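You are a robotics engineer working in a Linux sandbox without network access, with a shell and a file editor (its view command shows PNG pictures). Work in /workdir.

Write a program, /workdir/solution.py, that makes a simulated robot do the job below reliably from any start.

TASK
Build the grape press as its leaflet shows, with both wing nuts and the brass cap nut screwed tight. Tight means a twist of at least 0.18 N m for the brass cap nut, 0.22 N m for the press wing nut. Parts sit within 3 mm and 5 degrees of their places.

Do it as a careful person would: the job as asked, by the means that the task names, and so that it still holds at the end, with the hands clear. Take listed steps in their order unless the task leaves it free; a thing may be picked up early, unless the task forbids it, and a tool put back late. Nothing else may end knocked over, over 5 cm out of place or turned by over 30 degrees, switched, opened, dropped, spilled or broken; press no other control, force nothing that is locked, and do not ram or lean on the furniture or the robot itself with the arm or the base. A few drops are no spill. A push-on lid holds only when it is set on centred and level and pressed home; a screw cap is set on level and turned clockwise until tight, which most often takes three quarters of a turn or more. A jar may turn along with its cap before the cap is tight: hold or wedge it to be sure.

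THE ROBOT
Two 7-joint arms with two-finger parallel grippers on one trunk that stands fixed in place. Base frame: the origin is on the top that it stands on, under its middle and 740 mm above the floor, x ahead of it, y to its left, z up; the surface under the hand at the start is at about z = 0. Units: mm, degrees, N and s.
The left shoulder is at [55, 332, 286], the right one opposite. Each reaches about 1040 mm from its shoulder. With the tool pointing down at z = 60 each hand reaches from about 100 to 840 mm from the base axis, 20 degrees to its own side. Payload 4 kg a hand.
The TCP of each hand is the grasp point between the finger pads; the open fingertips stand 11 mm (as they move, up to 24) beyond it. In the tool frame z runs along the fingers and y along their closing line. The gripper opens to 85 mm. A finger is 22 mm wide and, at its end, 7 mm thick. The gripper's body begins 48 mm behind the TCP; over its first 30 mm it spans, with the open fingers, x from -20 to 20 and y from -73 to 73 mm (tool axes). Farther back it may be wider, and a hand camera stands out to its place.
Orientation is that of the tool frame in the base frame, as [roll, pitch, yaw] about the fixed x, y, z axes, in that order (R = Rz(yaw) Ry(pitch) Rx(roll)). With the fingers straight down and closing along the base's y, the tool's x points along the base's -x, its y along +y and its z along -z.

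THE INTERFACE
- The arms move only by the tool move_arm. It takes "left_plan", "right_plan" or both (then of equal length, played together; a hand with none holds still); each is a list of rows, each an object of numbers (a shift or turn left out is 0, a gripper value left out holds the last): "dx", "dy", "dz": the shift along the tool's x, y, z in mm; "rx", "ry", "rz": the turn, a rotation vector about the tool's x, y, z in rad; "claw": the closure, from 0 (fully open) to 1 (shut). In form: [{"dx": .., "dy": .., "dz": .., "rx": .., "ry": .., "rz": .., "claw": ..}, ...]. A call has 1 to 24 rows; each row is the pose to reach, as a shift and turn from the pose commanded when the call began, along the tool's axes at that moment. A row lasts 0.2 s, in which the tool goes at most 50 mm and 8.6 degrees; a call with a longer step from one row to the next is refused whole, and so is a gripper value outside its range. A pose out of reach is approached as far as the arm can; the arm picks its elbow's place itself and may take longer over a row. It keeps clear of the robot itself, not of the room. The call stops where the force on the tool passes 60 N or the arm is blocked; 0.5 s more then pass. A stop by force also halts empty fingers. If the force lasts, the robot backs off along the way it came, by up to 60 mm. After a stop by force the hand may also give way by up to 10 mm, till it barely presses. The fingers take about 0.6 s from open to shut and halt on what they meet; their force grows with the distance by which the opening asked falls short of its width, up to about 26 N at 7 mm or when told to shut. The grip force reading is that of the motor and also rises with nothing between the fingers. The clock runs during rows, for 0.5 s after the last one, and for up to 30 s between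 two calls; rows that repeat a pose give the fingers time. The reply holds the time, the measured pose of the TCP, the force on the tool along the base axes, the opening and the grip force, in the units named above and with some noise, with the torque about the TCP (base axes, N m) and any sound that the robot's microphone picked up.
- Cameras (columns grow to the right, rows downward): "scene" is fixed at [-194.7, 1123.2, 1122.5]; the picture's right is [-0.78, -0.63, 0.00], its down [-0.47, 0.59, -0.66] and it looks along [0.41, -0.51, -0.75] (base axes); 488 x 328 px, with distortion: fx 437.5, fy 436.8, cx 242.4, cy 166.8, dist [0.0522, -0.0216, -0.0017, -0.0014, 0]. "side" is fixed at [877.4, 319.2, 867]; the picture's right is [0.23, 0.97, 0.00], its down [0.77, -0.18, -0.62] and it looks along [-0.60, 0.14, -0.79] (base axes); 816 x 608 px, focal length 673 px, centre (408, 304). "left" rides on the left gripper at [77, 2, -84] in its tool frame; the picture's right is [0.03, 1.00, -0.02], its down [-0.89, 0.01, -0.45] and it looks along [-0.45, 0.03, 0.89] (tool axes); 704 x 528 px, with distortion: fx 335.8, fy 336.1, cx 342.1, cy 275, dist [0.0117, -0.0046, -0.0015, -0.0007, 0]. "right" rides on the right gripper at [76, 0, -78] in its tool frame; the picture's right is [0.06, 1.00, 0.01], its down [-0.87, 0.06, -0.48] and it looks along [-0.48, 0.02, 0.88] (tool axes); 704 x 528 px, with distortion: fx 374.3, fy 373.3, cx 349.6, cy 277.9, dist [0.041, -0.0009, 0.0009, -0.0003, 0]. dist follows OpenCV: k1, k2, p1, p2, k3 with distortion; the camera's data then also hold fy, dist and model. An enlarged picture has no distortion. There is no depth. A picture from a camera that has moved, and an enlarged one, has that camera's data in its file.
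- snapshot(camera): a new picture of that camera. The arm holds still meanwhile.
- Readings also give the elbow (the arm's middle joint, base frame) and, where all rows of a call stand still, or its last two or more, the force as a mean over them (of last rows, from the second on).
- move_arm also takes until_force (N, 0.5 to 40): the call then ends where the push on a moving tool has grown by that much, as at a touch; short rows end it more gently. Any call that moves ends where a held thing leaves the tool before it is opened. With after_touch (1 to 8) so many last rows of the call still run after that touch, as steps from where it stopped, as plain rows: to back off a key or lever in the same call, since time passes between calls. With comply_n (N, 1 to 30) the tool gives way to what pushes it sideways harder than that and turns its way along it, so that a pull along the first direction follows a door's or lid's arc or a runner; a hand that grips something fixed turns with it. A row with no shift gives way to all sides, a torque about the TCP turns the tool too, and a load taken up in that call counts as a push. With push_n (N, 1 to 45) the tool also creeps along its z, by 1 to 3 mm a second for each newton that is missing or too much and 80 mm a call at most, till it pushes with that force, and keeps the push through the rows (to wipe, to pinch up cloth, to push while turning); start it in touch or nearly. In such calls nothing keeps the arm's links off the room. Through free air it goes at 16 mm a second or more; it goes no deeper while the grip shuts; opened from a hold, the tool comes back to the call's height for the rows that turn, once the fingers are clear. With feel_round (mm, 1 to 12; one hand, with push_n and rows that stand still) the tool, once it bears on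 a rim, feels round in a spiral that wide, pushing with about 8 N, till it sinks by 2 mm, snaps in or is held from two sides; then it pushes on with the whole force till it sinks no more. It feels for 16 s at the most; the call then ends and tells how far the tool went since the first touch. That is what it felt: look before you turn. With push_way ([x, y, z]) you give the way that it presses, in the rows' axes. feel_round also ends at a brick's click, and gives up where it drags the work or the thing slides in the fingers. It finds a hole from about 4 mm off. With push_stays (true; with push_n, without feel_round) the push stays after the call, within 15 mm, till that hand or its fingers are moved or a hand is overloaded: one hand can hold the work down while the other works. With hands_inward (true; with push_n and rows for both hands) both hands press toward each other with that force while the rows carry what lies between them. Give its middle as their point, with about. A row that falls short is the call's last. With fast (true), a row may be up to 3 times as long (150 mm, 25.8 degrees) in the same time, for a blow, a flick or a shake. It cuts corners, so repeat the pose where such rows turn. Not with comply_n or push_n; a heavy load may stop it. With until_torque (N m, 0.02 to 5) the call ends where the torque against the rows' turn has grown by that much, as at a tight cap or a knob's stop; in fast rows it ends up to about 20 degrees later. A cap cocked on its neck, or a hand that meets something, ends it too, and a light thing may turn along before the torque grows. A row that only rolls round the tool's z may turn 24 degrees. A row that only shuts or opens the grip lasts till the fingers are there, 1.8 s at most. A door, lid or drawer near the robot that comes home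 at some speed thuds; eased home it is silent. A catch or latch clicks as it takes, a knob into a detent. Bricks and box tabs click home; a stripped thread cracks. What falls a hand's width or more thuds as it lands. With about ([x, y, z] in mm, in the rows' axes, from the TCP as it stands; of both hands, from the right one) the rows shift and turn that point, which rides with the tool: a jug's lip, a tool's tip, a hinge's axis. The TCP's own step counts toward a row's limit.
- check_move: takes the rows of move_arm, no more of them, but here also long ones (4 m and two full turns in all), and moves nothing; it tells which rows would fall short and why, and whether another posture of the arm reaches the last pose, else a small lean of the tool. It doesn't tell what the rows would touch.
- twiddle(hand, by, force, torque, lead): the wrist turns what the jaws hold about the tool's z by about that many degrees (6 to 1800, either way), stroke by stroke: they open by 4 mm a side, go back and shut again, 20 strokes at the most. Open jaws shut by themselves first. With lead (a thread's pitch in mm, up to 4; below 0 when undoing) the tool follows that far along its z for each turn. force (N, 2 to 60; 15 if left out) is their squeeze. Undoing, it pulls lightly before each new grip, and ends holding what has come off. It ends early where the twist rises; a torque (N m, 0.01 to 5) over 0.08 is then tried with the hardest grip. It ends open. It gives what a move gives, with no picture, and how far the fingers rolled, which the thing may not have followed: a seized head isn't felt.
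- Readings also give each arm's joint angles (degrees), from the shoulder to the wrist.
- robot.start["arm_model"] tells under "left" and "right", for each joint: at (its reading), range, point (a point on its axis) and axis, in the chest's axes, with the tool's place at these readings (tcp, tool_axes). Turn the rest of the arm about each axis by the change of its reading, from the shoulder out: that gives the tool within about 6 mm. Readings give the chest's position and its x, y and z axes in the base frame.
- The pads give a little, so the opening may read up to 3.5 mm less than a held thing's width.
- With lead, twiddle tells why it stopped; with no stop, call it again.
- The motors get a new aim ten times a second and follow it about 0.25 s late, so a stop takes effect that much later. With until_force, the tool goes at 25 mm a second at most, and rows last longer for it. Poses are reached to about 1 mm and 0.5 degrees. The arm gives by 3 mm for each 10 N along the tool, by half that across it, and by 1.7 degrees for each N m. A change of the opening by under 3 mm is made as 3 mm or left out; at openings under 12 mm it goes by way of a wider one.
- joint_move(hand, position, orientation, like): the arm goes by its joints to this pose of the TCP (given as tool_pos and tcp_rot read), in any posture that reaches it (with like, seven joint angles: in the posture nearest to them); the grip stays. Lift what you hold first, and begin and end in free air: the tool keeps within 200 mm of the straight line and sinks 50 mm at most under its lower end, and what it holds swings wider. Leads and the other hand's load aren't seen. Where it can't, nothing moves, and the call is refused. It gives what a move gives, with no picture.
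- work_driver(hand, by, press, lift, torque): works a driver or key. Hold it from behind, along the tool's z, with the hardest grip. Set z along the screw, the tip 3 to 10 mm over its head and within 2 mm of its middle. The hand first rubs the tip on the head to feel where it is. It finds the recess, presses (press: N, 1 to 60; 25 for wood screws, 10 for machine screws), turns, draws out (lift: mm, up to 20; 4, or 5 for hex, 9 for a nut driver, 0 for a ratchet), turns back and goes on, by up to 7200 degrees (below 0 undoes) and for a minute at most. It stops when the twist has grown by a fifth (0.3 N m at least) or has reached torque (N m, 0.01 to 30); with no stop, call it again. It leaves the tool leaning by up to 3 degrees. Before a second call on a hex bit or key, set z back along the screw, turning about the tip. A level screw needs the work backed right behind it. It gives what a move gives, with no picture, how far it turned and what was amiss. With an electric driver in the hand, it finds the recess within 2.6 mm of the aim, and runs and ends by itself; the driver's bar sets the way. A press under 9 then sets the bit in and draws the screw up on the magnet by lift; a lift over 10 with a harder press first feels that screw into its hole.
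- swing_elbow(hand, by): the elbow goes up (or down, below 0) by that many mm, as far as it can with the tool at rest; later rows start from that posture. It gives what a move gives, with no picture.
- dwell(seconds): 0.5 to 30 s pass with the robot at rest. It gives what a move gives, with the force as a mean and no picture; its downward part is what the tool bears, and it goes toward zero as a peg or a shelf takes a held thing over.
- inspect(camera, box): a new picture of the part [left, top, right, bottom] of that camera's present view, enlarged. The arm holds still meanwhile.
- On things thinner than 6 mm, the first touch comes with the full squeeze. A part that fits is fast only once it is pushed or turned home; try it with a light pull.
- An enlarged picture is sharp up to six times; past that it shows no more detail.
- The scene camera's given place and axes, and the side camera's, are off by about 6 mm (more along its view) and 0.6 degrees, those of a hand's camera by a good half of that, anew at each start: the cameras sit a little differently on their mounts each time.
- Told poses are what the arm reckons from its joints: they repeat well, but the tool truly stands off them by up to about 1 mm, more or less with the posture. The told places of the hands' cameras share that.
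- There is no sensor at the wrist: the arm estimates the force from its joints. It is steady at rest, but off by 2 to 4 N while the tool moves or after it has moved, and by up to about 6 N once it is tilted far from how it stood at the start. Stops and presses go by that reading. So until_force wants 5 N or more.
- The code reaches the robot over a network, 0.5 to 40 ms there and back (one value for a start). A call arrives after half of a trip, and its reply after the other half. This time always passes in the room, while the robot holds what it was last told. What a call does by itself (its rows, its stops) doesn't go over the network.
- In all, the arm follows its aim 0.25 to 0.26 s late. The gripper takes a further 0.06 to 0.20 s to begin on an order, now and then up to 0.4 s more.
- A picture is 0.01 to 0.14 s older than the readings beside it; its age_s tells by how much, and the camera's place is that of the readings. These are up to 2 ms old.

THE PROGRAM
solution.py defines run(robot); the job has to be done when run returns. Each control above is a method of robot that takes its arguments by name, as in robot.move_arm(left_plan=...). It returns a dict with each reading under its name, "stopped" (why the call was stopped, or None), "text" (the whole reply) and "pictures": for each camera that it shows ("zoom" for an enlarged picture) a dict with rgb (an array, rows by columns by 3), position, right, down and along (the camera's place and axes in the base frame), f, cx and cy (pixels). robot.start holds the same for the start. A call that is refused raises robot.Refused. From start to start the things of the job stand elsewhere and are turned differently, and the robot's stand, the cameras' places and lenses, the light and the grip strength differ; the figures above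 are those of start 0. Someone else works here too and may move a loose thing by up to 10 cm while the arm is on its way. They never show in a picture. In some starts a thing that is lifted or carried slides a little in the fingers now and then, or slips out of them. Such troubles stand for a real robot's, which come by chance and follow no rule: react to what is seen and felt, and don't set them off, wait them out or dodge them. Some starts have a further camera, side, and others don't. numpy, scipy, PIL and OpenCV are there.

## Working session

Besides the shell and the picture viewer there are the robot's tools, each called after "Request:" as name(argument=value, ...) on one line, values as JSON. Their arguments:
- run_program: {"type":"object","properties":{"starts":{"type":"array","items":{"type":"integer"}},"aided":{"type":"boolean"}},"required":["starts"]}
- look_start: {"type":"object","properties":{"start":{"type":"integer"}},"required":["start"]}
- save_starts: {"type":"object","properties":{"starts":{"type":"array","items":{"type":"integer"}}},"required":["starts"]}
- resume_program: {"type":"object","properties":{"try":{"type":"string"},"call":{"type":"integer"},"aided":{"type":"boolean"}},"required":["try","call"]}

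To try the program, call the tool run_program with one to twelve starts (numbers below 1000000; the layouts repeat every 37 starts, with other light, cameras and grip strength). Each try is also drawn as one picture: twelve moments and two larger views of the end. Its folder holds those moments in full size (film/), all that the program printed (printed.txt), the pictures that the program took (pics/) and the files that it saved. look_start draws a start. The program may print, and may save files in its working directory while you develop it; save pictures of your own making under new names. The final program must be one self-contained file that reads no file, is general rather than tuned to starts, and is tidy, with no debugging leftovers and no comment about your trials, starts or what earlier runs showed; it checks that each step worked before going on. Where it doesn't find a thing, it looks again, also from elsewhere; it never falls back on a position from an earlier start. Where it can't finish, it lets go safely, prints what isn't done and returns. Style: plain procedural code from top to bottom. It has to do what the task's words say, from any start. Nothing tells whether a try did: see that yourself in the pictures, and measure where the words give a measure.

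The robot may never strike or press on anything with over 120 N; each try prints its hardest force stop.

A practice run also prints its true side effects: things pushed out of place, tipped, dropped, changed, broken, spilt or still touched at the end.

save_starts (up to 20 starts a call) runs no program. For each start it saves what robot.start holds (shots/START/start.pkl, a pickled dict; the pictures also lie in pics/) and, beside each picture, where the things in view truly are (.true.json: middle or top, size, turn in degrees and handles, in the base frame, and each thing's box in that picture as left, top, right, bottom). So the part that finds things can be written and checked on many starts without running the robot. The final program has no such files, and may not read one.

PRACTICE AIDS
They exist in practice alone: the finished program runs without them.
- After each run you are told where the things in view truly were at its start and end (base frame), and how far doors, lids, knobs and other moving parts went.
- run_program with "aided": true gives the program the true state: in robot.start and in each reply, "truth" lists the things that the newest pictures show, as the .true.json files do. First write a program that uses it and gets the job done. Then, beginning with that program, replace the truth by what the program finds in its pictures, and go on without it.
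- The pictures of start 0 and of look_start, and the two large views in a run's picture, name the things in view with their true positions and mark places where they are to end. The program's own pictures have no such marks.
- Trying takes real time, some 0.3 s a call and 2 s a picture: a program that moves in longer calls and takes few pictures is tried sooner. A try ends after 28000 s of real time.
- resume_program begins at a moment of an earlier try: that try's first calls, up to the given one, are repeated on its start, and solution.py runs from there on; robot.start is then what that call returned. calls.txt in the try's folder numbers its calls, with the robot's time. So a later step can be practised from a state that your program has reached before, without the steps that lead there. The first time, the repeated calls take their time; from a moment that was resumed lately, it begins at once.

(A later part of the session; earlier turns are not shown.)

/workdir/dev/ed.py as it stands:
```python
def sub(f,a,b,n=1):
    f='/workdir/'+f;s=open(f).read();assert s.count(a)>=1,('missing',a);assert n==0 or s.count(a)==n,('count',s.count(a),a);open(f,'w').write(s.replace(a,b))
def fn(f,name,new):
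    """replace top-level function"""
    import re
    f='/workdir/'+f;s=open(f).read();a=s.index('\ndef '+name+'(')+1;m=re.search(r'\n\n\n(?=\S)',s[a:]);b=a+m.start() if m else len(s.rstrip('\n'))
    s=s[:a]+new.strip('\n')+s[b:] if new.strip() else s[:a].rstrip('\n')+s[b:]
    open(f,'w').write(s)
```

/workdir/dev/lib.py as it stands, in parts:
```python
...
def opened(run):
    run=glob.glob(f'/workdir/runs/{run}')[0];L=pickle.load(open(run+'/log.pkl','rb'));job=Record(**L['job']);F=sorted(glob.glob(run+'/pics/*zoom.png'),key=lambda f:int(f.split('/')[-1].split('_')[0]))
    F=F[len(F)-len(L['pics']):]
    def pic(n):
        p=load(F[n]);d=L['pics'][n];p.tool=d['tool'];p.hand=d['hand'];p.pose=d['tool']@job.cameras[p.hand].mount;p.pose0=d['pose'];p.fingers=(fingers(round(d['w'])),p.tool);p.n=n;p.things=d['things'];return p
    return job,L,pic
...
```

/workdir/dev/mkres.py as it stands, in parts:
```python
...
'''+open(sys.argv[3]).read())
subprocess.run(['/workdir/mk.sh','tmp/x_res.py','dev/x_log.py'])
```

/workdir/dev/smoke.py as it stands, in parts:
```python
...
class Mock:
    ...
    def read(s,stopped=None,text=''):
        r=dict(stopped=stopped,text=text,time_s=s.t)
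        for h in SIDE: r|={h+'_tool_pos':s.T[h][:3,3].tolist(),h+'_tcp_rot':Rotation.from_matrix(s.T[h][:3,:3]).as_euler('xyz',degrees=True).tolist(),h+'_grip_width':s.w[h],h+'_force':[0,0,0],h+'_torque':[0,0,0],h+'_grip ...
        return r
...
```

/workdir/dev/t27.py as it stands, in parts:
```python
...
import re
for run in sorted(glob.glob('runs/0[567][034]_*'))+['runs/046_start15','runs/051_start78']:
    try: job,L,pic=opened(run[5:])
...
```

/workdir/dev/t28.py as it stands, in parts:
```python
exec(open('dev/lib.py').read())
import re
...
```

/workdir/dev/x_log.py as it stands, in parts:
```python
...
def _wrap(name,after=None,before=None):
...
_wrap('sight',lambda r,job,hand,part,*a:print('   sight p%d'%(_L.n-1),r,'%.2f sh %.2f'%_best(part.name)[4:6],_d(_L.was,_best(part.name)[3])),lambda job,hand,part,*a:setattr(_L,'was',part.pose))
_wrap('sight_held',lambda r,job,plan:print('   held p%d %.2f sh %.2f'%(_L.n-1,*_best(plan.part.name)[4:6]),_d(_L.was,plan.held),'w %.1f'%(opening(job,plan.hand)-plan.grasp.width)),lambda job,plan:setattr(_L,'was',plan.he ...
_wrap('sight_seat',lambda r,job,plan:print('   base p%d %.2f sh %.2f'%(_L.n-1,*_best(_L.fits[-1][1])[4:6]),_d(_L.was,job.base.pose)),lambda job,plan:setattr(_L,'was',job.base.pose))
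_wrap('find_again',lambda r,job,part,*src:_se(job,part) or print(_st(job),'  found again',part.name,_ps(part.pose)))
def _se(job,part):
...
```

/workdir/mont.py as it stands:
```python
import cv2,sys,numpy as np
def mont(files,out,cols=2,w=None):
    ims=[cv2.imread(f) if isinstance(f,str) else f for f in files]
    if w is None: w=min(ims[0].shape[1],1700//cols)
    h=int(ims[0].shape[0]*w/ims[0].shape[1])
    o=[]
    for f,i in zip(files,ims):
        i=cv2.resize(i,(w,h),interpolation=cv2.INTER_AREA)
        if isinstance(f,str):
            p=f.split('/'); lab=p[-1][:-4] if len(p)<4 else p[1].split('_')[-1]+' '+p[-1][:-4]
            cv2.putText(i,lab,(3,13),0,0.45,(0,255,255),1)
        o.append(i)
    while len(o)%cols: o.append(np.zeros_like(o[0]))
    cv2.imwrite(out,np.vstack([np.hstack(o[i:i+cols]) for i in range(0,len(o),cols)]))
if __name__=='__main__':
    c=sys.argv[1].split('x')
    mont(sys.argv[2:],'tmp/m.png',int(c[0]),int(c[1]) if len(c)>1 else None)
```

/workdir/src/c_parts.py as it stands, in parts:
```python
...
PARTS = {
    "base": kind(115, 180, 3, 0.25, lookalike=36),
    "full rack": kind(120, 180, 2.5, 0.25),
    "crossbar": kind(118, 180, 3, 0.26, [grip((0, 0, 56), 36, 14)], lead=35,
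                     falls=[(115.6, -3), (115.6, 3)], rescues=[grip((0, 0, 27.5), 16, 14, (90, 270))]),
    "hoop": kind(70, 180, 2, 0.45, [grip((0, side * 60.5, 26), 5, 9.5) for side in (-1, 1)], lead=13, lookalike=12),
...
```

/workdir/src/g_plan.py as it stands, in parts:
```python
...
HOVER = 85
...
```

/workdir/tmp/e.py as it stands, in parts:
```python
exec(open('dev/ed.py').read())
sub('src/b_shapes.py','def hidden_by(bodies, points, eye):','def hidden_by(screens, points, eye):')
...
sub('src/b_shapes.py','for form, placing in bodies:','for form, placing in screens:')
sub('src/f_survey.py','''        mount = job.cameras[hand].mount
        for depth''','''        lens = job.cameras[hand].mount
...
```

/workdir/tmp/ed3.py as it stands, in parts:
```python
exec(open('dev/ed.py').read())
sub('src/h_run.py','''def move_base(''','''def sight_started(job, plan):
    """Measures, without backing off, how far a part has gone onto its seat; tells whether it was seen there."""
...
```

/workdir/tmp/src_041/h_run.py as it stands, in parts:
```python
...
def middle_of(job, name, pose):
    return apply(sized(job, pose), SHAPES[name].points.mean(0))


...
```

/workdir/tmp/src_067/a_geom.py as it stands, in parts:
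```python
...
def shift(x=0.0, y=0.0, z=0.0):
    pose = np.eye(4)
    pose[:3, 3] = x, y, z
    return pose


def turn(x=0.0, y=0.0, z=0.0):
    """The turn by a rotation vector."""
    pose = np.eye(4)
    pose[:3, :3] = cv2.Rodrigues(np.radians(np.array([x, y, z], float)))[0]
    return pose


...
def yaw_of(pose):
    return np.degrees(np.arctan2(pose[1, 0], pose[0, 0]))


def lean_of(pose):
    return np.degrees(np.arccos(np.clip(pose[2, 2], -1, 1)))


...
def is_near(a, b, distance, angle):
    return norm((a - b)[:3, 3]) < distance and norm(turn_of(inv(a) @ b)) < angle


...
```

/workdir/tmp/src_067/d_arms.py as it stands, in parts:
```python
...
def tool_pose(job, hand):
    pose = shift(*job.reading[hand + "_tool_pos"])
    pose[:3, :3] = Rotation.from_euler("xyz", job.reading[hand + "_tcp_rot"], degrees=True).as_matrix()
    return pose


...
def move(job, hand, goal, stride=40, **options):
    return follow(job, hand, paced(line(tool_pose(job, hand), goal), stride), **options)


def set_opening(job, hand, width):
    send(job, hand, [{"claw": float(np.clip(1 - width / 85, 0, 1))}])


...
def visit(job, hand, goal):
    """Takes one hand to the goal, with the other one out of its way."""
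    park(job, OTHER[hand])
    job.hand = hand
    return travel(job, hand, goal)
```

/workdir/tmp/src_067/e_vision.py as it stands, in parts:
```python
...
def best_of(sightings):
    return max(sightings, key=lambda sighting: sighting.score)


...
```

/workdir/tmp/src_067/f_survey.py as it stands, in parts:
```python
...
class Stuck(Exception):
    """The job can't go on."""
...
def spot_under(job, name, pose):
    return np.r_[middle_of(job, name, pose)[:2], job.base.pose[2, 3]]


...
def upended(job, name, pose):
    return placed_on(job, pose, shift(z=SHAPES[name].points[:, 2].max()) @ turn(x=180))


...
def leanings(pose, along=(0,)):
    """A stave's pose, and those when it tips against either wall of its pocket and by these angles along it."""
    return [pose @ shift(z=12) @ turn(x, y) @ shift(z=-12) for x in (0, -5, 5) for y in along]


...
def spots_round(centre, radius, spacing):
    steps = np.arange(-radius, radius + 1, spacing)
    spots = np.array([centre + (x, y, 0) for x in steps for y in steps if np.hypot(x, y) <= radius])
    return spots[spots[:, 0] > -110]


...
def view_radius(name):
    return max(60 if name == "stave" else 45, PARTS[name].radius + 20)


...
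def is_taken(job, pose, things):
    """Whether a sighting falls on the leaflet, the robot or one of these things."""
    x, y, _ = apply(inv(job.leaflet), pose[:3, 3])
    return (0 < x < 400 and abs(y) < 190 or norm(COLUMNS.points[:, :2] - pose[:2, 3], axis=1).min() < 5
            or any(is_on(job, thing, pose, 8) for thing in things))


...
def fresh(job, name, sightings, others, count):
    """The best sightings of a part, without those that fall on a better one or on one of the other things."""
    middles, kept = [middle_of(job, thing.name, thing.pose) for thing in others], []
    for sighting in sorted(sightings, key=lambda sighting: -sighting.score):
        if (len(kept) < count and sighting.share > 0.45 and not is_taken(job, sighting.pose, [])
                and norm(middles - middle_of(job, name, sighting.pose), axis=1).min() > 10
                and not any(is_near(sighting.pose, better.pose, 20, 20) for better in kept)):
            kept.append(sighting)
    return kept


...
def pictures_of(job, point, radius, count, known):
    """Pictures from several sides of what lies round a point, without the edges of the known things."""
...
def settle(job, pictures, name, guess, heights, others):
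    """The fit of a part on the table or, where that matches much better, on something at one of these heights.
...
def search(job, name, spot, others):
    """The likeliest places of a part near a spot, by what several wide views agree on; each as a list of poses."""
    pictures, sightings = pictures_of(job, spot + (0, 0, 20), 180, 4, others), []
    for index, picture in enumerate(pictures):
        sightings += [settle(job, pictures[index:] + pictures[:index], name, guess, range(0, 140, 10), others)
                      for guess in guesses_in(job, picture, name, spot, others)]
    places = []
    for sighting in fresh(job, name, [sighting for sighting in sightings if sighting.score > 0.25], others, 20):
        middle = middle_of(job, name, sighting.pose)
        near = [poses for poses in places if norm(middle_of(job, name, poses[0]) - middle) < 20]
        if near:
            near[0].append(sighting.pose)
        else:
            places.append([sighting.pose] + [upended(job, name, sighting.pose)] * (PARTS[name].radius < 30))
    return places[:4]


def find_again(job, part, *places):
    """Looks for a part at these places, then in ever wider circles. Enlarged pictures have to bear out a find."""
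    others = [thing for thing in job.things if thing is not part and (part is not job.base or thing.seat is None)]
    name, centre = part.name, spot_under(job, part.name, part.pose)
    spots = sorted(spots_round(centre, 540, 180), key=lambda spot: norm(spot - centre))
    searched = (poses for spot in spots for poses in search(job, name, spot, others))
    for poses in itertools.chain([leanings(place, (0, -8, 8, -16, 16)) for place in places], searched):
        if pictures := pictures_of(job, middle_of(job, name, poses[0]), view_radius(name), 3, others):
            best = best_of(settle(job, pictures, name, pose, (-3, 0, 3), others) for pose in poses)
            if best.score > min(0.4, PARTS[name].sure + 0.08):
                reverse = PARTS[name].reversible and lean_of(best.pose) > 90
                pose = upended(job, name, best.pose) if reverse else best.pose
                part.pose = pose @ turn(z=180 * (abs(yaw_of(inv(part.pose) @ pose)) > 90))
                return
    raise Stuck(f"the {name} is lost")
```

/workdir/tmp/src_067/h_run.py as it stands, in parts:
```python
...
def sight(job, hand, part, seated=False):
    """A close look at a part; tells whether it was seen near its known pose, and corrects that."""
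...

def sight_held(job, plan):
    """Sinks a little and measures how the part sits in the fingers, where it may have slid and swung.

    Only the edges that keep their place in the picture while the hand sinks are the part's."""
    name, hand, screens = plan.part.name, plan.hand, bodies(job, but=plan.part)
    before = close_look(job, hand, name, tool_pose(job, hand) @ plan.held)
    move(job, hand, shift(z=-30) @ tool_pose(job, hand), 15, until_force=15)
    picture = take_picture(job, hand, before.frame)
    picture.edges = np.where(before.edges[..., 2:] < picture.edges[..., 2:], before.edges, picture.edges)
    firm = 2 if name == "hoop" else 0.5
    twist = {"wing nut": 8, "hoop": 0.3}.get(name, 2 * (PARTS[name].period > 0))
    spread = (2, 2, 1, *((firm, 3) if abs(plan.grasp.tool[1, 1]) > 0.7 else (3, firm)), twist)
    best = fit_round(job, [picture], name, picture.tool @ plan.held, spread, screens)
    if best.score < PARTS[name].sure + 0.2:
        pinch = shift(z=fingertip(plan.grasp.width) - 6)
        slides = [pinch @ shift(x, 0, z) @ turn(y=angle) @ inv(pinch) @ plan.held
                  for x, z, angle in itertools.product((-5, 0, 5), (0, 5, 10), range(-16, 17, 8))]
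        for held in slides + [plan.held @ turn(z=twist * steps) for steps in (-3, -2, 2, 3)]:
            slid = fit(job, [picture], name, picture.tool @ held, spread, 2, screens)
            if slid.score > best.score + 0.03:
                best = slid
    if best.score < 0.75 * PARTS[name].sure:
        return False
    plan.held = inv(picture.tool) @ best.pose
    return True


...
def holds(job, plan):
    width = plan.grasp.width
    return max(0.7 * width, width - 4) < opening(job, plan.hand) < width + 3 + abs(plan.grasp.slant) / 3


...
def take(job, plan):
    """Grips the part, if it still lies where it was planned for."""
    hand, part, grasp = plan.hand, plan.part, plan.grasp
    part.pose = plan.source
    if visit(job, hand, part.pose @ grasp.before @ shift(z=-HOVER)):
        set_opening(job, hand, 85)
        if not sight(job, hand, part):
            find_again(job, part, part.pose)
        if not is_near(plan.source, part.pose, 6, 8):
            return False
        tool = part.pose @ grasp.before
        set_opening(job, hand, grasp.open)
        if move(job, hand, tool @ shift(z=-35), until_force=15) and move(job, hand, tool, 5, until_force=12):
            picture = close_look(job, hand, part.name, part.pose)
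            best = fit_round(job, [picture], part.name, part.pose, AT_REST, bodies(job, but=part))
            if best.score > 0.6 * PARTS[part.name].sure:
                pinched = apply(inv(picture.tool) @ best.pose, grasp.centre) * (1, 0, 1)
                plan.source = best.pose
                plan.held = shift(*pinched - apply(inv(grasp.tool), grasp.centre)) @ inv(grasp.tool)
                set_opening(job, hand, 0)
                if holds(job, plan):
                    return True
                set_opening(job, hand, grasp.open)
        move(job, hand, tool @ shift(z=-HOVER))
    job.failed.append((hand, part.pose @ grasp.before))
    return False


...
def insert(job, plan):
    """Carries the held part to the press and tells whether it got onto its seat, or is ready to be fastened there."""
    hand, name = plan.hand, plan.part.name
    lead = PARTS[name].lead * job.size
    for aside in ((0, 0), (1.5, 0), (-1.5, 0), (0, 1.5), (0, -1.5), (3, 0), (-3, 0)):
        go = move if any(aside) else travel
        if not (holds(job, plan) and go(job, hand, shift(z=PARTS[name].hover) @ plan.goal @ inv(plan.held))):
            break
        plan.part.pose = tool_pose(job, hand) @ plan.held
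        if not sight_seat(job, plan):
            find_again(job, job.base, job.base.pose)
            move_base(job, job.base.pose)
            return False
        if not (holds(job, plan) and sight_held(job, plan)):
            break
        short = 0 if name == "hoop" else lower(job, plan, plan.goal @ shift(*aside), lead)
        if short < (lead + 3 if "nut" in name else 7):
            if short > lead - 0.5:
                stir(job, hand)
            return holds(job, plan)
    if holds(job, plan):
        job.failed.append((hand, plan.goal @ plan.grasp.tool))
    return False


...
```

View /workdir/tmp/m.png

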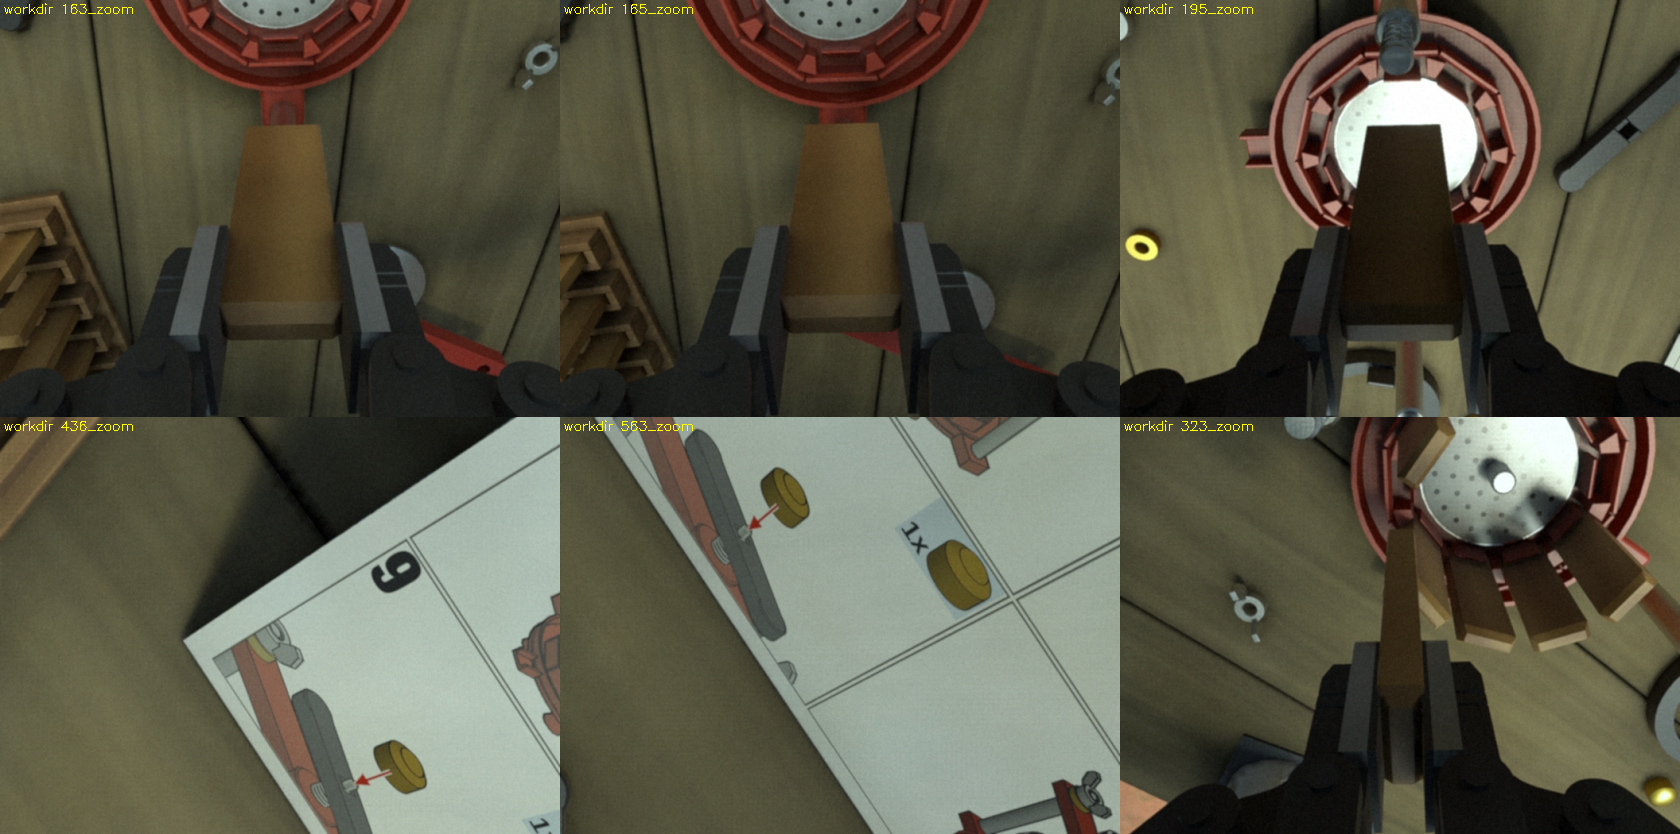

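```bash
cd /workdir && python3 - <<'EOF'
exec(open('dev/lib.py').read())
ims=[]
for run,ns in (('051_start78',(69,81,98,181,199,120)),('048_start63',(61,116)),('048_start40',(52,)),('052_start92',(108,))):
    job,L,pic=opened(run)
    for n in ns:
        im=pic(n).rgb[...,::-1].copy();cv2.putText(im,run+' p%d'%n,(5,30),0,1,(0,255,255),2);ims.append(im)
mont(ims,'tmp/m2.png',5,330)
EOF
```

```text
(no output)
```

View /workdir/tmp/m2.png

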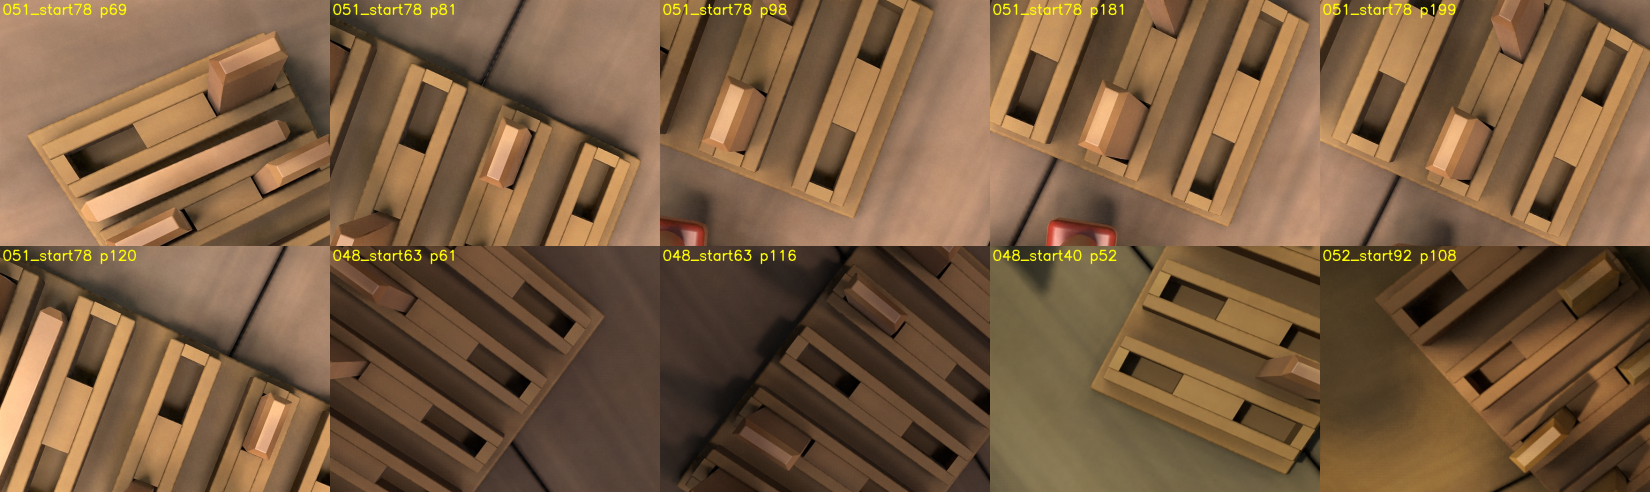

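```bash
cd /workdir && cat > dev/t30.py <<'EOF'
import glob,re,collections
D=collections.defaultdict(list);F=collections.defaultdict(list)
for f in sorted(glob.glob('/workdir/runs/0[4-7]*/printed.txt')):
    if f.split('/')[3]<'048': continue
    T=open(f).read().split('\n');name=None
    for i,l in enumerate(T):
        m=re.search(r'TAKE ([a-z ]+) \(',l)
        if m: name=m[1]
        if 'NOTE search' in l:
            E=re.findall(r' p(\d+) ([\d.]+)/[\d.]+ \[.*?\] L(\d+)',l);tag=f.split('/')[3].replace('_start',':')
            if 'found again' in T[i+1]: D[name].append((float(E[-1][1]),tag,E[-1][0],E[-1][2]));E=E[:-1]
            for e in E[1:]: F[name].append((float(e[1]),tag,e[0],e[2]))
for k in D:
    print(k,len(D[k]),'ACC',*['%.2f %s p%s L%s;'%x for x in sorted(D[k])[:10]]);print('   REJ',len(F[k]),*['%.2f %s p%s L%s;'%x for x in sorted(F[k])[::-1][:12]])
EOF
python3 dev/t30.py
```

```text
stave 97 ACC 0.42 052:92 p47 L93; 0.43 048:63 p68 L94; 0.46 051:78 p188 L90; 0.47 051:80 p59 L90; 0.47 051:82 p125 L179; 0.48 051:78 p134 L90; 0.48 051:78 p206 L91; 0.48 053:112 p93 L90; 0.49 050:63 p51 L1; 0.49 051:76 p68 L0;
   REJ 53 0.39 048:52 p76 L0; 0.38 070:159 p273 L90; 0.37 070:159 p210 L32; 0.37 070:159 p170 L32; 0.37 048:63 p231 L90; 0.36 070:159 p120 L32; 0.36 048:63 p222 L90; 0.35 048:63 p228 L90; 0.34 070:159 p136 L179; 0.33 070:159 p270 L89; 0.33 048:63 p225 L90; 0.31 070:159 p199 L33;
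washer 12 ACC 0.53 048:63 p303 L90; 0.66 048:37 p149 L0; 0.67 048:59 p192 L3; 0.68 048:63 p291 L90; 0.72 053:117 p122 L0; 0.73 048:63 p328 L4; 0.74 064:145 p118 L0; 0.75 048:63 p315 L0; 0.76 054:130 p127 L0; 0.77 048:40 p154 L0;
   REJ 4 0.47 048:37 p168 L2; 0.40 048:37 p193 L90; 0.39 048:37 p175 L90; 0.37 048:37 p182 L90;
wing nut 16 ACC 0.48 048:52 p288 L124; 0.48 064:136 p156 L124; 0.49 048:70 p214 L124; 0.53 048:46 p185 L124; 0.54 048:46 p173 L124; 0.56 070:161 p165 L0; 0.57 048:40 p182 L90; 0.60 053:121 p152 L0; 0.63 048:42 p172 L0; 0.63 053:111 p154 L0;
   REJ 1 0.01 064:136 p133 L0;
handle 20 ACC 0.45 048:46 p255 L0; 0.45 069:9 p39 L90; 0.49 069:5 p92 L0; 0.49 069:9 p51 L0; 0.50 064:143 p189 L0; 0.50 069:5 p47 L0; 0.51 054:123 p170 L0; 0.51 069:5 p56 L0; 0.51 069:5 p74 L0; 0.53 048:40 p254 L0;
   REJ 4 0.18 069:1 p55 L90; 0.14 069:1 p58 L90; 0.12 069:1 p61 L90; 0.12 069:1 p48 L90;
cap nut 12 ACC 0.44 054:127 p197 L90; 0.48 054:131 p206 L90; 0.53 064:142 p221 L90; 0.65 053:121 p198 L176; 0.65 070:167 p203 L0; 0.71 048:70 p236 L0; 0.72 064:142 p233 L0; 0.81 070:161 p187 L0; 0.82 048:42 p229 L0; 0.85 048:63 p438 L180;
   REJ 0
strainer 11 ACC 0.59 051:84 p42 L173; 0.62 051:80 p41 L0; 0.70 051:76 p39 L0; 0.71 051:82 p44 L0; 0.71 053:114 p42 L0; 0.71 064:142 p40 L0; 0.75 051:78 p30 L0; 0.75 051:82 p56 L0; 0.77 054:132 p39 L0; 0.79 051:81 p39 L0;
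   REJ 0
hoop 10 ACC 0.66 070:170 p116 L0; 0.67 070:170 p112 L0; 0.69 051:78 p225 L22; 0.71 051:76 p122 L0; 0.73 051:80 p134 L0; 0.73 051:81 p138 L0; 0.75 053:120 p103 L0; 0.78 051:82 p158 L0; 0.79 051:84 p155 L0; 0.80 070:163 p119 L0;
   REJ 0
crossbar 14 ACC 0.43 052:87 p143 L116; 0.49 052:88 p130 L116; 0.51 052:86 p148 L116; 0.54 052:88 p118 L116; 0.57 052:85 p152 L115; 0.64 051:80 p153 L0; 0.66 054:133 p131 L0; 0.67 051:76 p142 L0; 0.67 070:170 p135 L0; 0.71 051:78 p269 L0;
   REJ 5 0.39 052:91 p158 L104; 0.39 052:91 p140 L104; 0.37 052:92 p143 L116; 0.37 052:92 p136 L116; 0.37 052:91 p147 L104;
```

```bash
cd /workdir && python3 - <<'EOF'
exec(open('dev/ed.py').read())
fn('src/f_survey.py','find_again','''
def find_again(job, part, *places):
    """Looks for a part at these places, then in ever wider circles. Enlarged pictures have to bear out a find.

    A faint sighting at one of the places counts for more once the part has not turned up nearby."""
    def checked(candidates):
        for poses in candidates:
            if pictures := pictures_of(job, middle_of(job, name, poses[0]), view_radius(name), 3, others):
                yield best_of(settle(job, pictures, name, pose, (-3, 0, 3), others) for pose in poses)

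    others = [thing for thing in job.things if thing is not part and (part is not job.base or thing.seat is None)]
    name, centre = part.name, spot_under(job, part.name, part.pose)
    spots = sorted(spots_round(centre, 540, 180), key=lambda spot: norm(spot - centre))
    expected, faint = itertools.tee(checked(leanings(place, (0, -8, 8, -16, 16)) for place in places))
    near, far = (checked(poses for spot in some for poses in search(job, name, spot, others))
                 for some in (spots[:1], spots[1:]))
    for sightings, trust in ((expected, 1), (near, 1), (faint, 1.5), (far, 1)):
        for best in sightings:
            if trust * best.score > min(0.4, PARTS[name].sure + 0.08):
                reverse = PARTS[name].reversible and lean_of(best.pose) > 90
                pose = upended(job, name, best.pose) if reverse else best.pose
                part.pose = pose @ turn(z=180 * (abs(yaw_of(inv(part.pose) @ pose)) > 90))
                return
    raise Stuck(f"the {name} is lost")
''')
sub('src/f_survey.py','''        if (len(kept) < count and sighting.share > 0.45 and not is_taken(job, sighting.pose, [])
                and norm(middles - middle_of(job, name, sighting.pose), axis=1).min() > 10
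''','''        middle = middle_of(job, name, sighting.pose)
        if (len(kept) < count and sighting.share > 0.45 and not is_taken(job, shift(*middle), [])
                and norm(middles - middle, axis=1).min() > 10
''')
sub('src/h_run.py','''    part.pose = plan.source
    if visit(job, hand, part.pose @ grasp.before @ shift(z=-HOVER)):
        set_opening(job, hand, 85)
        if not sight(job, hand, part):
            find_again(job, part, part.pose)
        if not is_near(plan.source, part.pose, 6, 8):
            return False
''','''    part.pose, hover = plan.source, plan.source @ grasp.before @ shift(z=-HOVER)
    if visit(job, hand, hover):
        set_opening(job, hand, 85)
        seen = sight(job, hand, part)
        if not seen:
            find_again(job, part, part.pose)
        if not (is_near(plan.source, part.pose, 6, 8) and (seen or visit(job, hand, hover))):
            return False
''')
sub('src/h_run.py','''def sight_held(job, plan):
    """Sinks a little and measures how the part sits in the fingers, where it may have slid and swung.

    Only the edges that keep their place in the picture while the hand sinks are the part's."""''','''def sight_held(job, plan, rise):
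    """Rises or sinks a little and measures how the part sits in the fingers, where it may have slid and swung.

    Only the edges that keep their place in the picture while the hand moves are the part's."""''')
sub('src/h_run.py','''move(job, hand, shift(z=-30) @ tool_pose(job, hand), 15, until_force=15)''','''move(job, hand, shift(z=rise) @ tool_pose(job, hand), 15, until_force=15)''')
sub('src/h_run.py','''        if not (holds(job, plan) and sight_held(job, plan)):''','''        if not any(holds(job, plan) and sight_held(job, plan, rise) for rise in (-30, 30)):''')
sub('dev/x_log.py',"_wrap('sight_held',lambda r,job,plan:","_wrap('sight_held',lambda r,job,plan,rise:")
sub('dev/x_log.py',"lambda job,plan:setattr(_L,'was',plan.held))","lambda job,plan,rise:setattr(_L,'was',plan.held))")
EOF
cat dev/mkres.py dev/x_from.py; grep -n "^#" runs/070_start159/printed.txt | tail -2; sed -n '/#18 call/,$p' runs/070_start161/printed.txt | cut -c1-190 | head -24;  sed -n '/#17 call/,/#18 call/p' runs/070_start161/printed.txt | cut -c1-190
```

```text
"""python3 dev/mkres.py RUN STEP|end script.py : builds solution.py that resumes with the job state of that run"""
import sys,base64,subprocess,zlib
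exec(open('/workdir/dev/lib.py').read())
L=pickle.load(open(glob.glob(f'/workdir/runs/{sys.argv[1]}')[0]+'/log.pkl','rb'))
if sys.argv[2]=='end': J=pickle.dumps(L['job']);print('calls',L.get('calls'))
else:
    c,J=L['snaps'][int(sys.argv[2])];print('resume at call',c)
open('/workdir/tmp/x_res.py','w').write(f'''
import base64 as _b,zlib as _z,pickle as _pk
_STEP={sys.argv[2]!r}
def _state(robot):
    job=Record(**_pk.loads(_z.decompress(_b.b64decode({base64.b64encode(zlib.compress(J))!r}))))
    job.robot=robot;job.reading=robot.start
    if 'left_tool_pos' not in job.reading: job.reading=robot.dwell(seconds=0.5)
    _L.job=job
    return job
'''+open(sys.argv[3]).read())
subprocess.run(['/workdir/mk.sh','tmp/x_res.py','dev/x_log.py'])
def run(robot):
    job=_state(robot)
    try:
        for name,seat in build_order(job)[int(_STEP):int(_STEP)+_COUNT]:
            mount(job,name,seat)
    except Stuck as e: print('Not done',e)
    for hand in sorted(SIDE, key=lambda hand: hand != job.hand): park(job,hand)
_COUNT=1
97:#8 call 313 stave
106:#9 call 337 stave
#18 call 710 cap nut
[t1283 w1544 p174] TAKE cap nut (360.7 299.2 0.0 y0.0 l0.0) right cost 14.3 w 26 tilt 20 (359.4 298.4 28.0 y-150.0 l20.0) -> (518.6 241.2 28.2 y-100.0 l20.0)
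   guide p174 0.33 sh 1.00 [-2.8  1.7  1.8] [ 0.1  0.1 -0. ]
   sight p174 True 0.78 sh 1.00 [-0.7  1.6 -0.6] [ 0. -0.  0.]
   guide p175 0.69 sh 1.00 [ 0.4  0.3 -0.4] [0.1 0.  0. ]
   took t1315.6 True w -0.3 27.8 [-1.9, -1.0, -1.4]
   short -1.3 [0.  0.1]
   guide p176 0.41 sh 1.00 [-2.3  1.5  2.7] [-0. -0.  0.]
   sight p176 True 0.81 sh 1.00 [ 0.  -0.2 -0.2] [ 0. -0. -0.]
[t1342 w1587 p177] TAKE cap nut (519.2 242.6 -1.3 y49.7 l0.3) left cost 0.5 w 26 tilt 0 (519.1 242.7 24.8 y59.7 l0.3) -> (393.9 442.6 233.4 y152.8 l0.0)
   guide p177 0.46 sh 1.00 [ 1.6 -0.3  1.8] [ 0.1  0.  -2. ]
   sight p177 True 0.81 sh 1.00 [-0.5 -1.   0.4] [0. 0. 0.]
   guide p178 0.04 sh 1.00 [-1.3  1.6  0.4] [ 0.  0. -0.]
   took t1366.1 False w 13.6 0.2 [-2.5, -0.1, 0.3]
[t1366 w1602 p179] TAKE cap nut (519.6 241.6 -0.9 y49.7 l0.3) left cost 4.2 w 26 tilt 0 (519.5 241.7 25.2 y99.7 l0.3) -> (393.9 442.6 233.4 y152.8 l0.0)
   sight p179 False 0.06 sh 1.00 [-6.2  7.1  0. ] [0. 0. 0.]
[t1388 w1622 p183]   NOTE search [520. 242.] p180 0.02/1.0 [513 244   6] L0
   straighten left (596.1 197.2 425.5 y-162.0 l22.2) [-19  45 -71  42  26 102 130] [ -3  34 -12  43 -15 101 150] None 3.5s
[t1468 w1715 p190]   NOTE search [520. 242.] p183 0.64/1.0 [516 297   6] L0 p187 0.81/1.0 [516 297   7] L0
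[t1468 w1715 p190]   found again cap nut (515.7 297.4 0.8 y-0.1 l0.0)
   took t1467.7 False w 58.8 0.1 [-2.0, -2.2, -0.2]
[t1468 w1715 p190] TAKE cap nut (515.7 297.4 0.8 y-0.1 l0.0) left cost 0.2 w 26 tilt 0 (515.7 297.4 26.9 y9.9 l0.0) -> (393.9 442.6 233.4 y152.8 l0.0)
   guide p190 0.34 sh 1.00 [ 1.7 -0.3  0.8] [-0.  -0.1  2. ]
   sight p190 True 0.79 sh 1.00 [ 0.3  0.2 -0.7] [ 0.  0. -0.]
#17 call 671 handle
[t1203 w1465 p165] NOTE DRAG cost 67 tilt 10 [525. 417.   8.] [559. 323.   8.]
   straighten left (386.9 543.4 360.4 y-9.6 l0.6) [ 19  18  72  87 -17  87  62] [-40  11  -8  85   2  84  41] None 4.3s
[t1240 w1501 p168]   NOTE search [525. 417.] p165 0.56/1.0 [560 324   8] L0
[t1240 w1501 p168]   found again handle (559.7 324.0 0.1 y68.8 l0.0)
[t1240 w1501 p168] TAKE handle (559.7 324.0 0.1 y68.8 l0.0) left cost 0.8 w 17 tilt 0 (559.7 324.0 26.5 y68.8 l0.0) -> (393.0 442.9 219.7 y-87.1 l0.0)
   sight p168 True 0.51 sh 1.00 [ 0.3  0.  -0.7] [ 0.   0.  -0.1]
   guide p169 0.54 sh 1.00 [-0.2  0.3 -0.1] [0.  0.2 0. ]
   took t1262.9 True w 0.8 28.0 [-1.8, -0.4, -0.2]
   base p170 0.84 sh 0.27 [0.3 0.9 0.1] [-0.   0.  -0.1]
   held p172 0.39 sh 1.00 [ 0.  -0.1  0.3] [ 0.   0.3 -0.1] w 0.8
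   short -0.5 [-0.1  0.3]
   sight p173 True 0.52 sh 0.97 [-0.4  0.1 -0.1] [-0.  0. -0.]
#18 call 710 cap nut
```

```bash
cd /workdir && sed -i 's/_COUNT=1/_COUNT=2/' dev/x_from.py && python3 dev/mkres.py 070_start159 9 dev/x_from.py
```

```text
1925 solution.py
resume at call 337
```

Request:
resume_program(try="070_start159", call=337)

```text
start 159: the program ran to its end; ended at 680 s after 50 calls; force stops 0; side effects: none; picture: runs/071_start159/film.png
truly, at the start (base frame, mm): grape press base middle [392.0, 326.0, 89.0], turned -96.0 degrees; strainer disc middle [493.0, 75.0, 9.0], turned 157.0 degrees; oak stave middle [681.0, 656.0, 54.0], turned 3.0 degrees; oak stave middle [682.0, 616.0, 54.0], turned -179.0 degrees; oak stave middle [683.0, 576.0, 54.0], turned 2.0 degrees; oak stave middle [685.0, 537.0, 54.0], turned 179.0 degrees; oak stave middle [686.0, 497.0, 54.0], turned 2.0 degrees; oak stave middle [619.0, 654.0, 54.0], turned 2.0 degrees; oak stave middle [620.0, 614.0, 54.0], turned 2.0 degrees; oak stave middle [621.0, 575.0, 54.0], turned 3.0 degrees; oak stave middle [622.0, 535.0, 54.0], turned 2.0 degrees; oak stave middle [623.0, 496.0, 54.0], turned 2.0 degrees; basket hoop middle [333.0, 54.0, 13.0], turned 161.0 degrees; press crossbar middle [358.0, 606.0, 45.0], turned 145.0 degrees; spindle handle middle [546.0, 308.0, 4.0], turned 43.0 degrees; thick washer middle [190.0, 257.0, 1.0], turned -156.0 degrees
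truly, at the end (base frame, mm): grape press base middle [392.0, 326.0, 89.0], turned -96.0 degrees; strainer disc middle [403.0, 325.0, 37.0], turned 170.0 degrees; oak stave middle [456.0, 336.0, 73.0], turned 102.0 degrees; oak stave middle [349.0, 314.0, 73.0], turned 101.0 degrees; oak stave middle [352.0, 347.0, 73.0], turned 66.0 degrees; oak stave middle [366.0, 285.0, 73.0], turned 138.0 degrees; oak stave middle [408.0, 379.0, 73.0], turned -6.0 degrees; oak stave middle [375.0, 372.0, 73.0], turned 30.0 degrees; oak stave middle [429.0, 277.0, 73.0], turned -151.0 degrees; oak stave middle [452.0, 302.0, 73.0], turned -114.0 degrees; oak stave middle [439.0, 365.0, 73.0], turned -41.0 degrees; oak stave middle [396.0, 271.0, 73.0], turned -6.0 degrees; basket hoop middle [333.0, 54.0, 13.0], turned 161.0 degrees; press crossbar middle [358.0, 606.0, 45.0], turned 145.0 degrees; spindle handle middle [546.0, 308.0, 4.0], turned 43.0 degrees; thick washer middle [190.0, 257.0, 1.0], turned -156.0 degrees
```

```bash
cd /workdir && cut -c1-170 runs/071_start159/printed.txt | grep -v "^ *$"
```

```text
#0 call 0 stave
[t599 w398 p0] TAKE stave (622.1 574.2 7.8 y3.2 l0.7) left cost 1.6 w 9 tilt 0 (621.1 574.8 99.6 y3.2 l0.7) -> (451.9 302.7 117.8 y-114.3 l0.0)
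   sight p0 True 0.34 sh 0.88 [ 1.1 -0.1 -0.1] [ 0.2 -0.6  0.3]
   guide p1 0.42 sh 0.87 [-0.6  0.3 -1.1] [ 0.   0.1 -0.1]
   took t613.4 True w 0.0 26.3 [-2.0, 0.9, -0.3]
   base p2 0.45 sh 0.64 [-0.4  0.2 -0.3] [ 0. -0. -0.]
   held p4 0.45 sh 0.85 [-1.2 -0.3 -0.9] [-0.2  0.5  0. ] w -0.3
   short -0.5 [ 0.3 -0.4]
   sight p5 True 0.57 sh 0.78 [-0.5  0.3  0.7] [-0.   0.3  0.1]
#1 call 24 stave
[t638 w440 p6] TAKE stave (679.5 655.5 7.1 y2.8 l0.9) left cost 3.4 w 9 tilt -10 (678.8 655.4 100.3 y2.8 l9.1) -> (455.7 333.6 119.0 y101.7 l10.0)
   sight p6 True 0.57 sh 1.00 [ 0.6 -0.7  0.1] [-0.1 -0.5  0.1]
   guide p7 0.53 sh 0.91 [ 0.5  0.1 -0.4] [ 0.1 -0.   0. ]
   took t654.0 True w 0.0 25.6 [-1.6, 0.8, -0.9]
   base p8 0.47 sh 0.61 [0.1 0.  0.2] [-0.  0. -0.]
   held p10 0.34 sh 0.86 [0.8 0.2 0.9] [ 0.2 -0.3 -0. ] w -0.3
   short -0.8 [ 0.6 -0.1]
   sight p11 True 0.44 sh 0.87 [ 0.3 -0.5  0.3] [ 0.  -0.1 -0.5]
[t680 w478 p12] END
```

```bash
cd /workdir && (cat dev/x_from.py; cat <<'EOF'
_COUNT=1
_sg=sight
def sight(job,hand,part,seated=False):
    r=_sg(job,hand,part,seated);return r and seated
_sh=sight_held
def sight_held(job,plan,rise):
    r=_sh(job,plan,rise);return r and rise>0
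EOF
) > tmp/x_f.py && python3 dev/mkres.py 070_start159 9 tmp/x_f.py
```

```text
1932 solution.py
resume at call 337
```

Request:
resume_program(try="070_start159", call=337)

```text
start 159: the program ran to its end; ended at 747 s after 59 calls; force stops 0; side effects: none; picture: runs/072_start159/film.png
truly, at the start (base frame, mm): grape press base middle [392.0, 326.0, 89.0], turned -96.0 degrees; strainer disc middle [493.0, 75.0, 9.0], turned 157.0 degrees; oak stave middle [681.0, 656.0, 54.0], turned 3.0 degrees; oak stave middle [682.0, 616.0, 54.0], turned -179.0 degrees; oak stave middle [683.0, 576.0, 54.0], turned 2.0 degrees; oak stave middle [685.0, 537.0, 54.0], turned 179.0 degrees; oak stave middle [686.0, 497.0, 54.0], turned 2.0 degrees; oak stave middle [619.0, 654.0, 54.0], turned 2.0 degrees; oak stave middle [620.0, 614.0, 54.0], turned 2.0 degrees; oak stave middle [621.0, 575.0, 54.0], turned 3.0 degrees; oak stave middle [622.0, 535.0, 54.0], turned 2.0 degrees; oak stave middle [623.0, 496.0, 54.0], turned 2.0 degrees; basket hoop middle [333.0, 54.0, 13.0], turned 161.0 degrees; press crossbar middle [358.0, 606.0, 45.0], turned 145.0 degrees; spindle handle middle [546.0, 308.0, 4.0], turned 43.0 degrees; thick washer middle [190.0, 257.0, 1.0], turned -156.0 degrees
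truly, at the end (base frame, mm): grape press base middle [392.0, 326.0, 89.0], turned -96.0 degrees; strainer disc middle [403.0, 325.0, 37.0], turned 170.0 degrees; oak stave middle [681.0, 655.0, 54.0], turned 3.0 degrees; oak stave middle [349.0, 314.0, 73.0], turned 101.0 degrees; oak stave middle [352.0, 347.0, 73.0], turned 66.0 degrees; oak stave middle [366.0, 285.0, 73.0], turned 138.0 degrees; oak stave middle [408.0, 379.0, 73.0], turned -6.0 degrees; oak stave middle [375.0, 372.0, 73.0], turned 30.0 degrees; oak stave middle [429.0, 277.0, 73.0], turned -151.0 degrees; oak stave middle [452.0, 303.0, 73.0], turned -115.0 degrees; oak stave middle [439.0, 365.0, 73.0], turned -41.0 degrees; oak stave middle [396.0, 271.0, 73.0], turned -6.0 degrees; basket hoop middle [333.0, 54.0, 13.0], turned 161.0 degrees; press crossbar middle [358.0, 606.0, 45.0], turned 145.0 degrees; spindle handle middle [546.0, 308.0, 4.0], turned 43.0 degrees; thick washer middle [190.0, 257.0, 1.0], turned -156.0 degrees
```

```bash
cd /workdir && cut -c1-170 runs/072_start159/printed.txt | grep -v "^ *$"
```

```text
#0 call 0 stave
[t599 w0 p0] TAKE stave (622.1 574.2 7.8 y3.2 l0.7) left cost 1.6 w 9 tilt 0 (621.1 574.8 99.6 y3.2 l0.7) -> (451.9 302.7 117.8 y-114.3 l0.0)
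   sight p0 False 0.33 sh 0.91 [-1.1  0.2  0.1] [0.3 0.9 0.3]
[t617 w19 p4]   NOTE search [622. 574.] p1 0.32/0.9 [621 574  56] L0
[t696 w100 p11]   NOTE search [622. 574.] p4 0.30/0.8 [721 390   1] L90 p8 0.24/1.0 [720 388   2] L90
[t696 w100 p11]   found again stave (621.2 574.0 9.1 y3.2 l0.4)
   guide p11 0.46 sh 0.87 [ 0.7  0.4 -1.7] [0.  0.  0.2]
   took t712.6 True w 0.0 25.9 [-0.8, 0.3, 0.9]
   base p12 0.46 sh 0.65 [-0.3  0.  -0.2] [ 0. -0. -0.]
   held p14 0.47 sh 0.85 [-0.9 -0.2 -1. ] [-0.1 -0.1  0.2] w -0.3
   held p16 0.49 sh 0.85 [-0.1 -0.  -0.3] [-0.  -0.1  0. ] w -0.3
   short -1.0 [ 0.2 -0.2]
   sight p17 True 0.58 sh 0.75 [ 0.9 -0.2  0.6] [-0.3 -0.6  0. ]
[t747 w138 p18] END
```

```bash
cd /workdir && cat mk.sh && ls src dev && wc -l src/*.py && ./mk.sh && python3 tmp/lint.py; awk 'length>120' src/*.py; cp -r src tmp/src_072; cp solution.py tmp/final_b.py
```

```text
#!/bin/sh
cd /workdir; cat src/*.py "$@" > solution.py; python3 -c "import solution" && wc -l solution.py
dev:
basic.py
cr.py
dims.py
e1.py
e2.py
e3.py
e3head.py
e4.py
e5.py
e6head.py
e7.py
e8.py
ed.py
kin.py
lib.py
mkres.py
models0.py
o.sh
odd.py
ortho_all.py
ov.py
p.sh
pl.py
q.sh
smoke.py
smoke.sh
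stats.py
t1.py
t10.py
t11.py
t12.py
t13.py
t14.py
t15.py
t16.py
t17.py
t18.py
t19.py
t2.py
t20.py
t21.py
t22.py
t23.py
t24.py
t25.py
t26.py
t27.py
t28.py
t29.py
t3.py
t30.py
t4.py
t5.py
t6.py
t7.py
t8.py
t9.py
v.py
x_drag.py
x_drop.py
x_from.py
x_hoop.py
x_inj.py
x_log.py
x_short.py
x_side.py
x_survey.py

src:
a_geom.py
b_shapes.py
c_parts.py
d_arms.py
e_vision.py
f_survey.py
g_plan.py
h_run.py
   76 src/a_geom.py
  108 src/b_shapes.py
  139 src/c_parts.py
  206 src/d_arms.py
  229 src/e_vision.py
  393 src/f_survey.py
  270 src/g_plan.py
  396 src/h_run.py
 1817 total
1817 solution.py
unused globals ['run']
add_to_map unused {'layers'} undefined set() shadows set()
grasps unused {'pose'} undefined set() shadows set()
```

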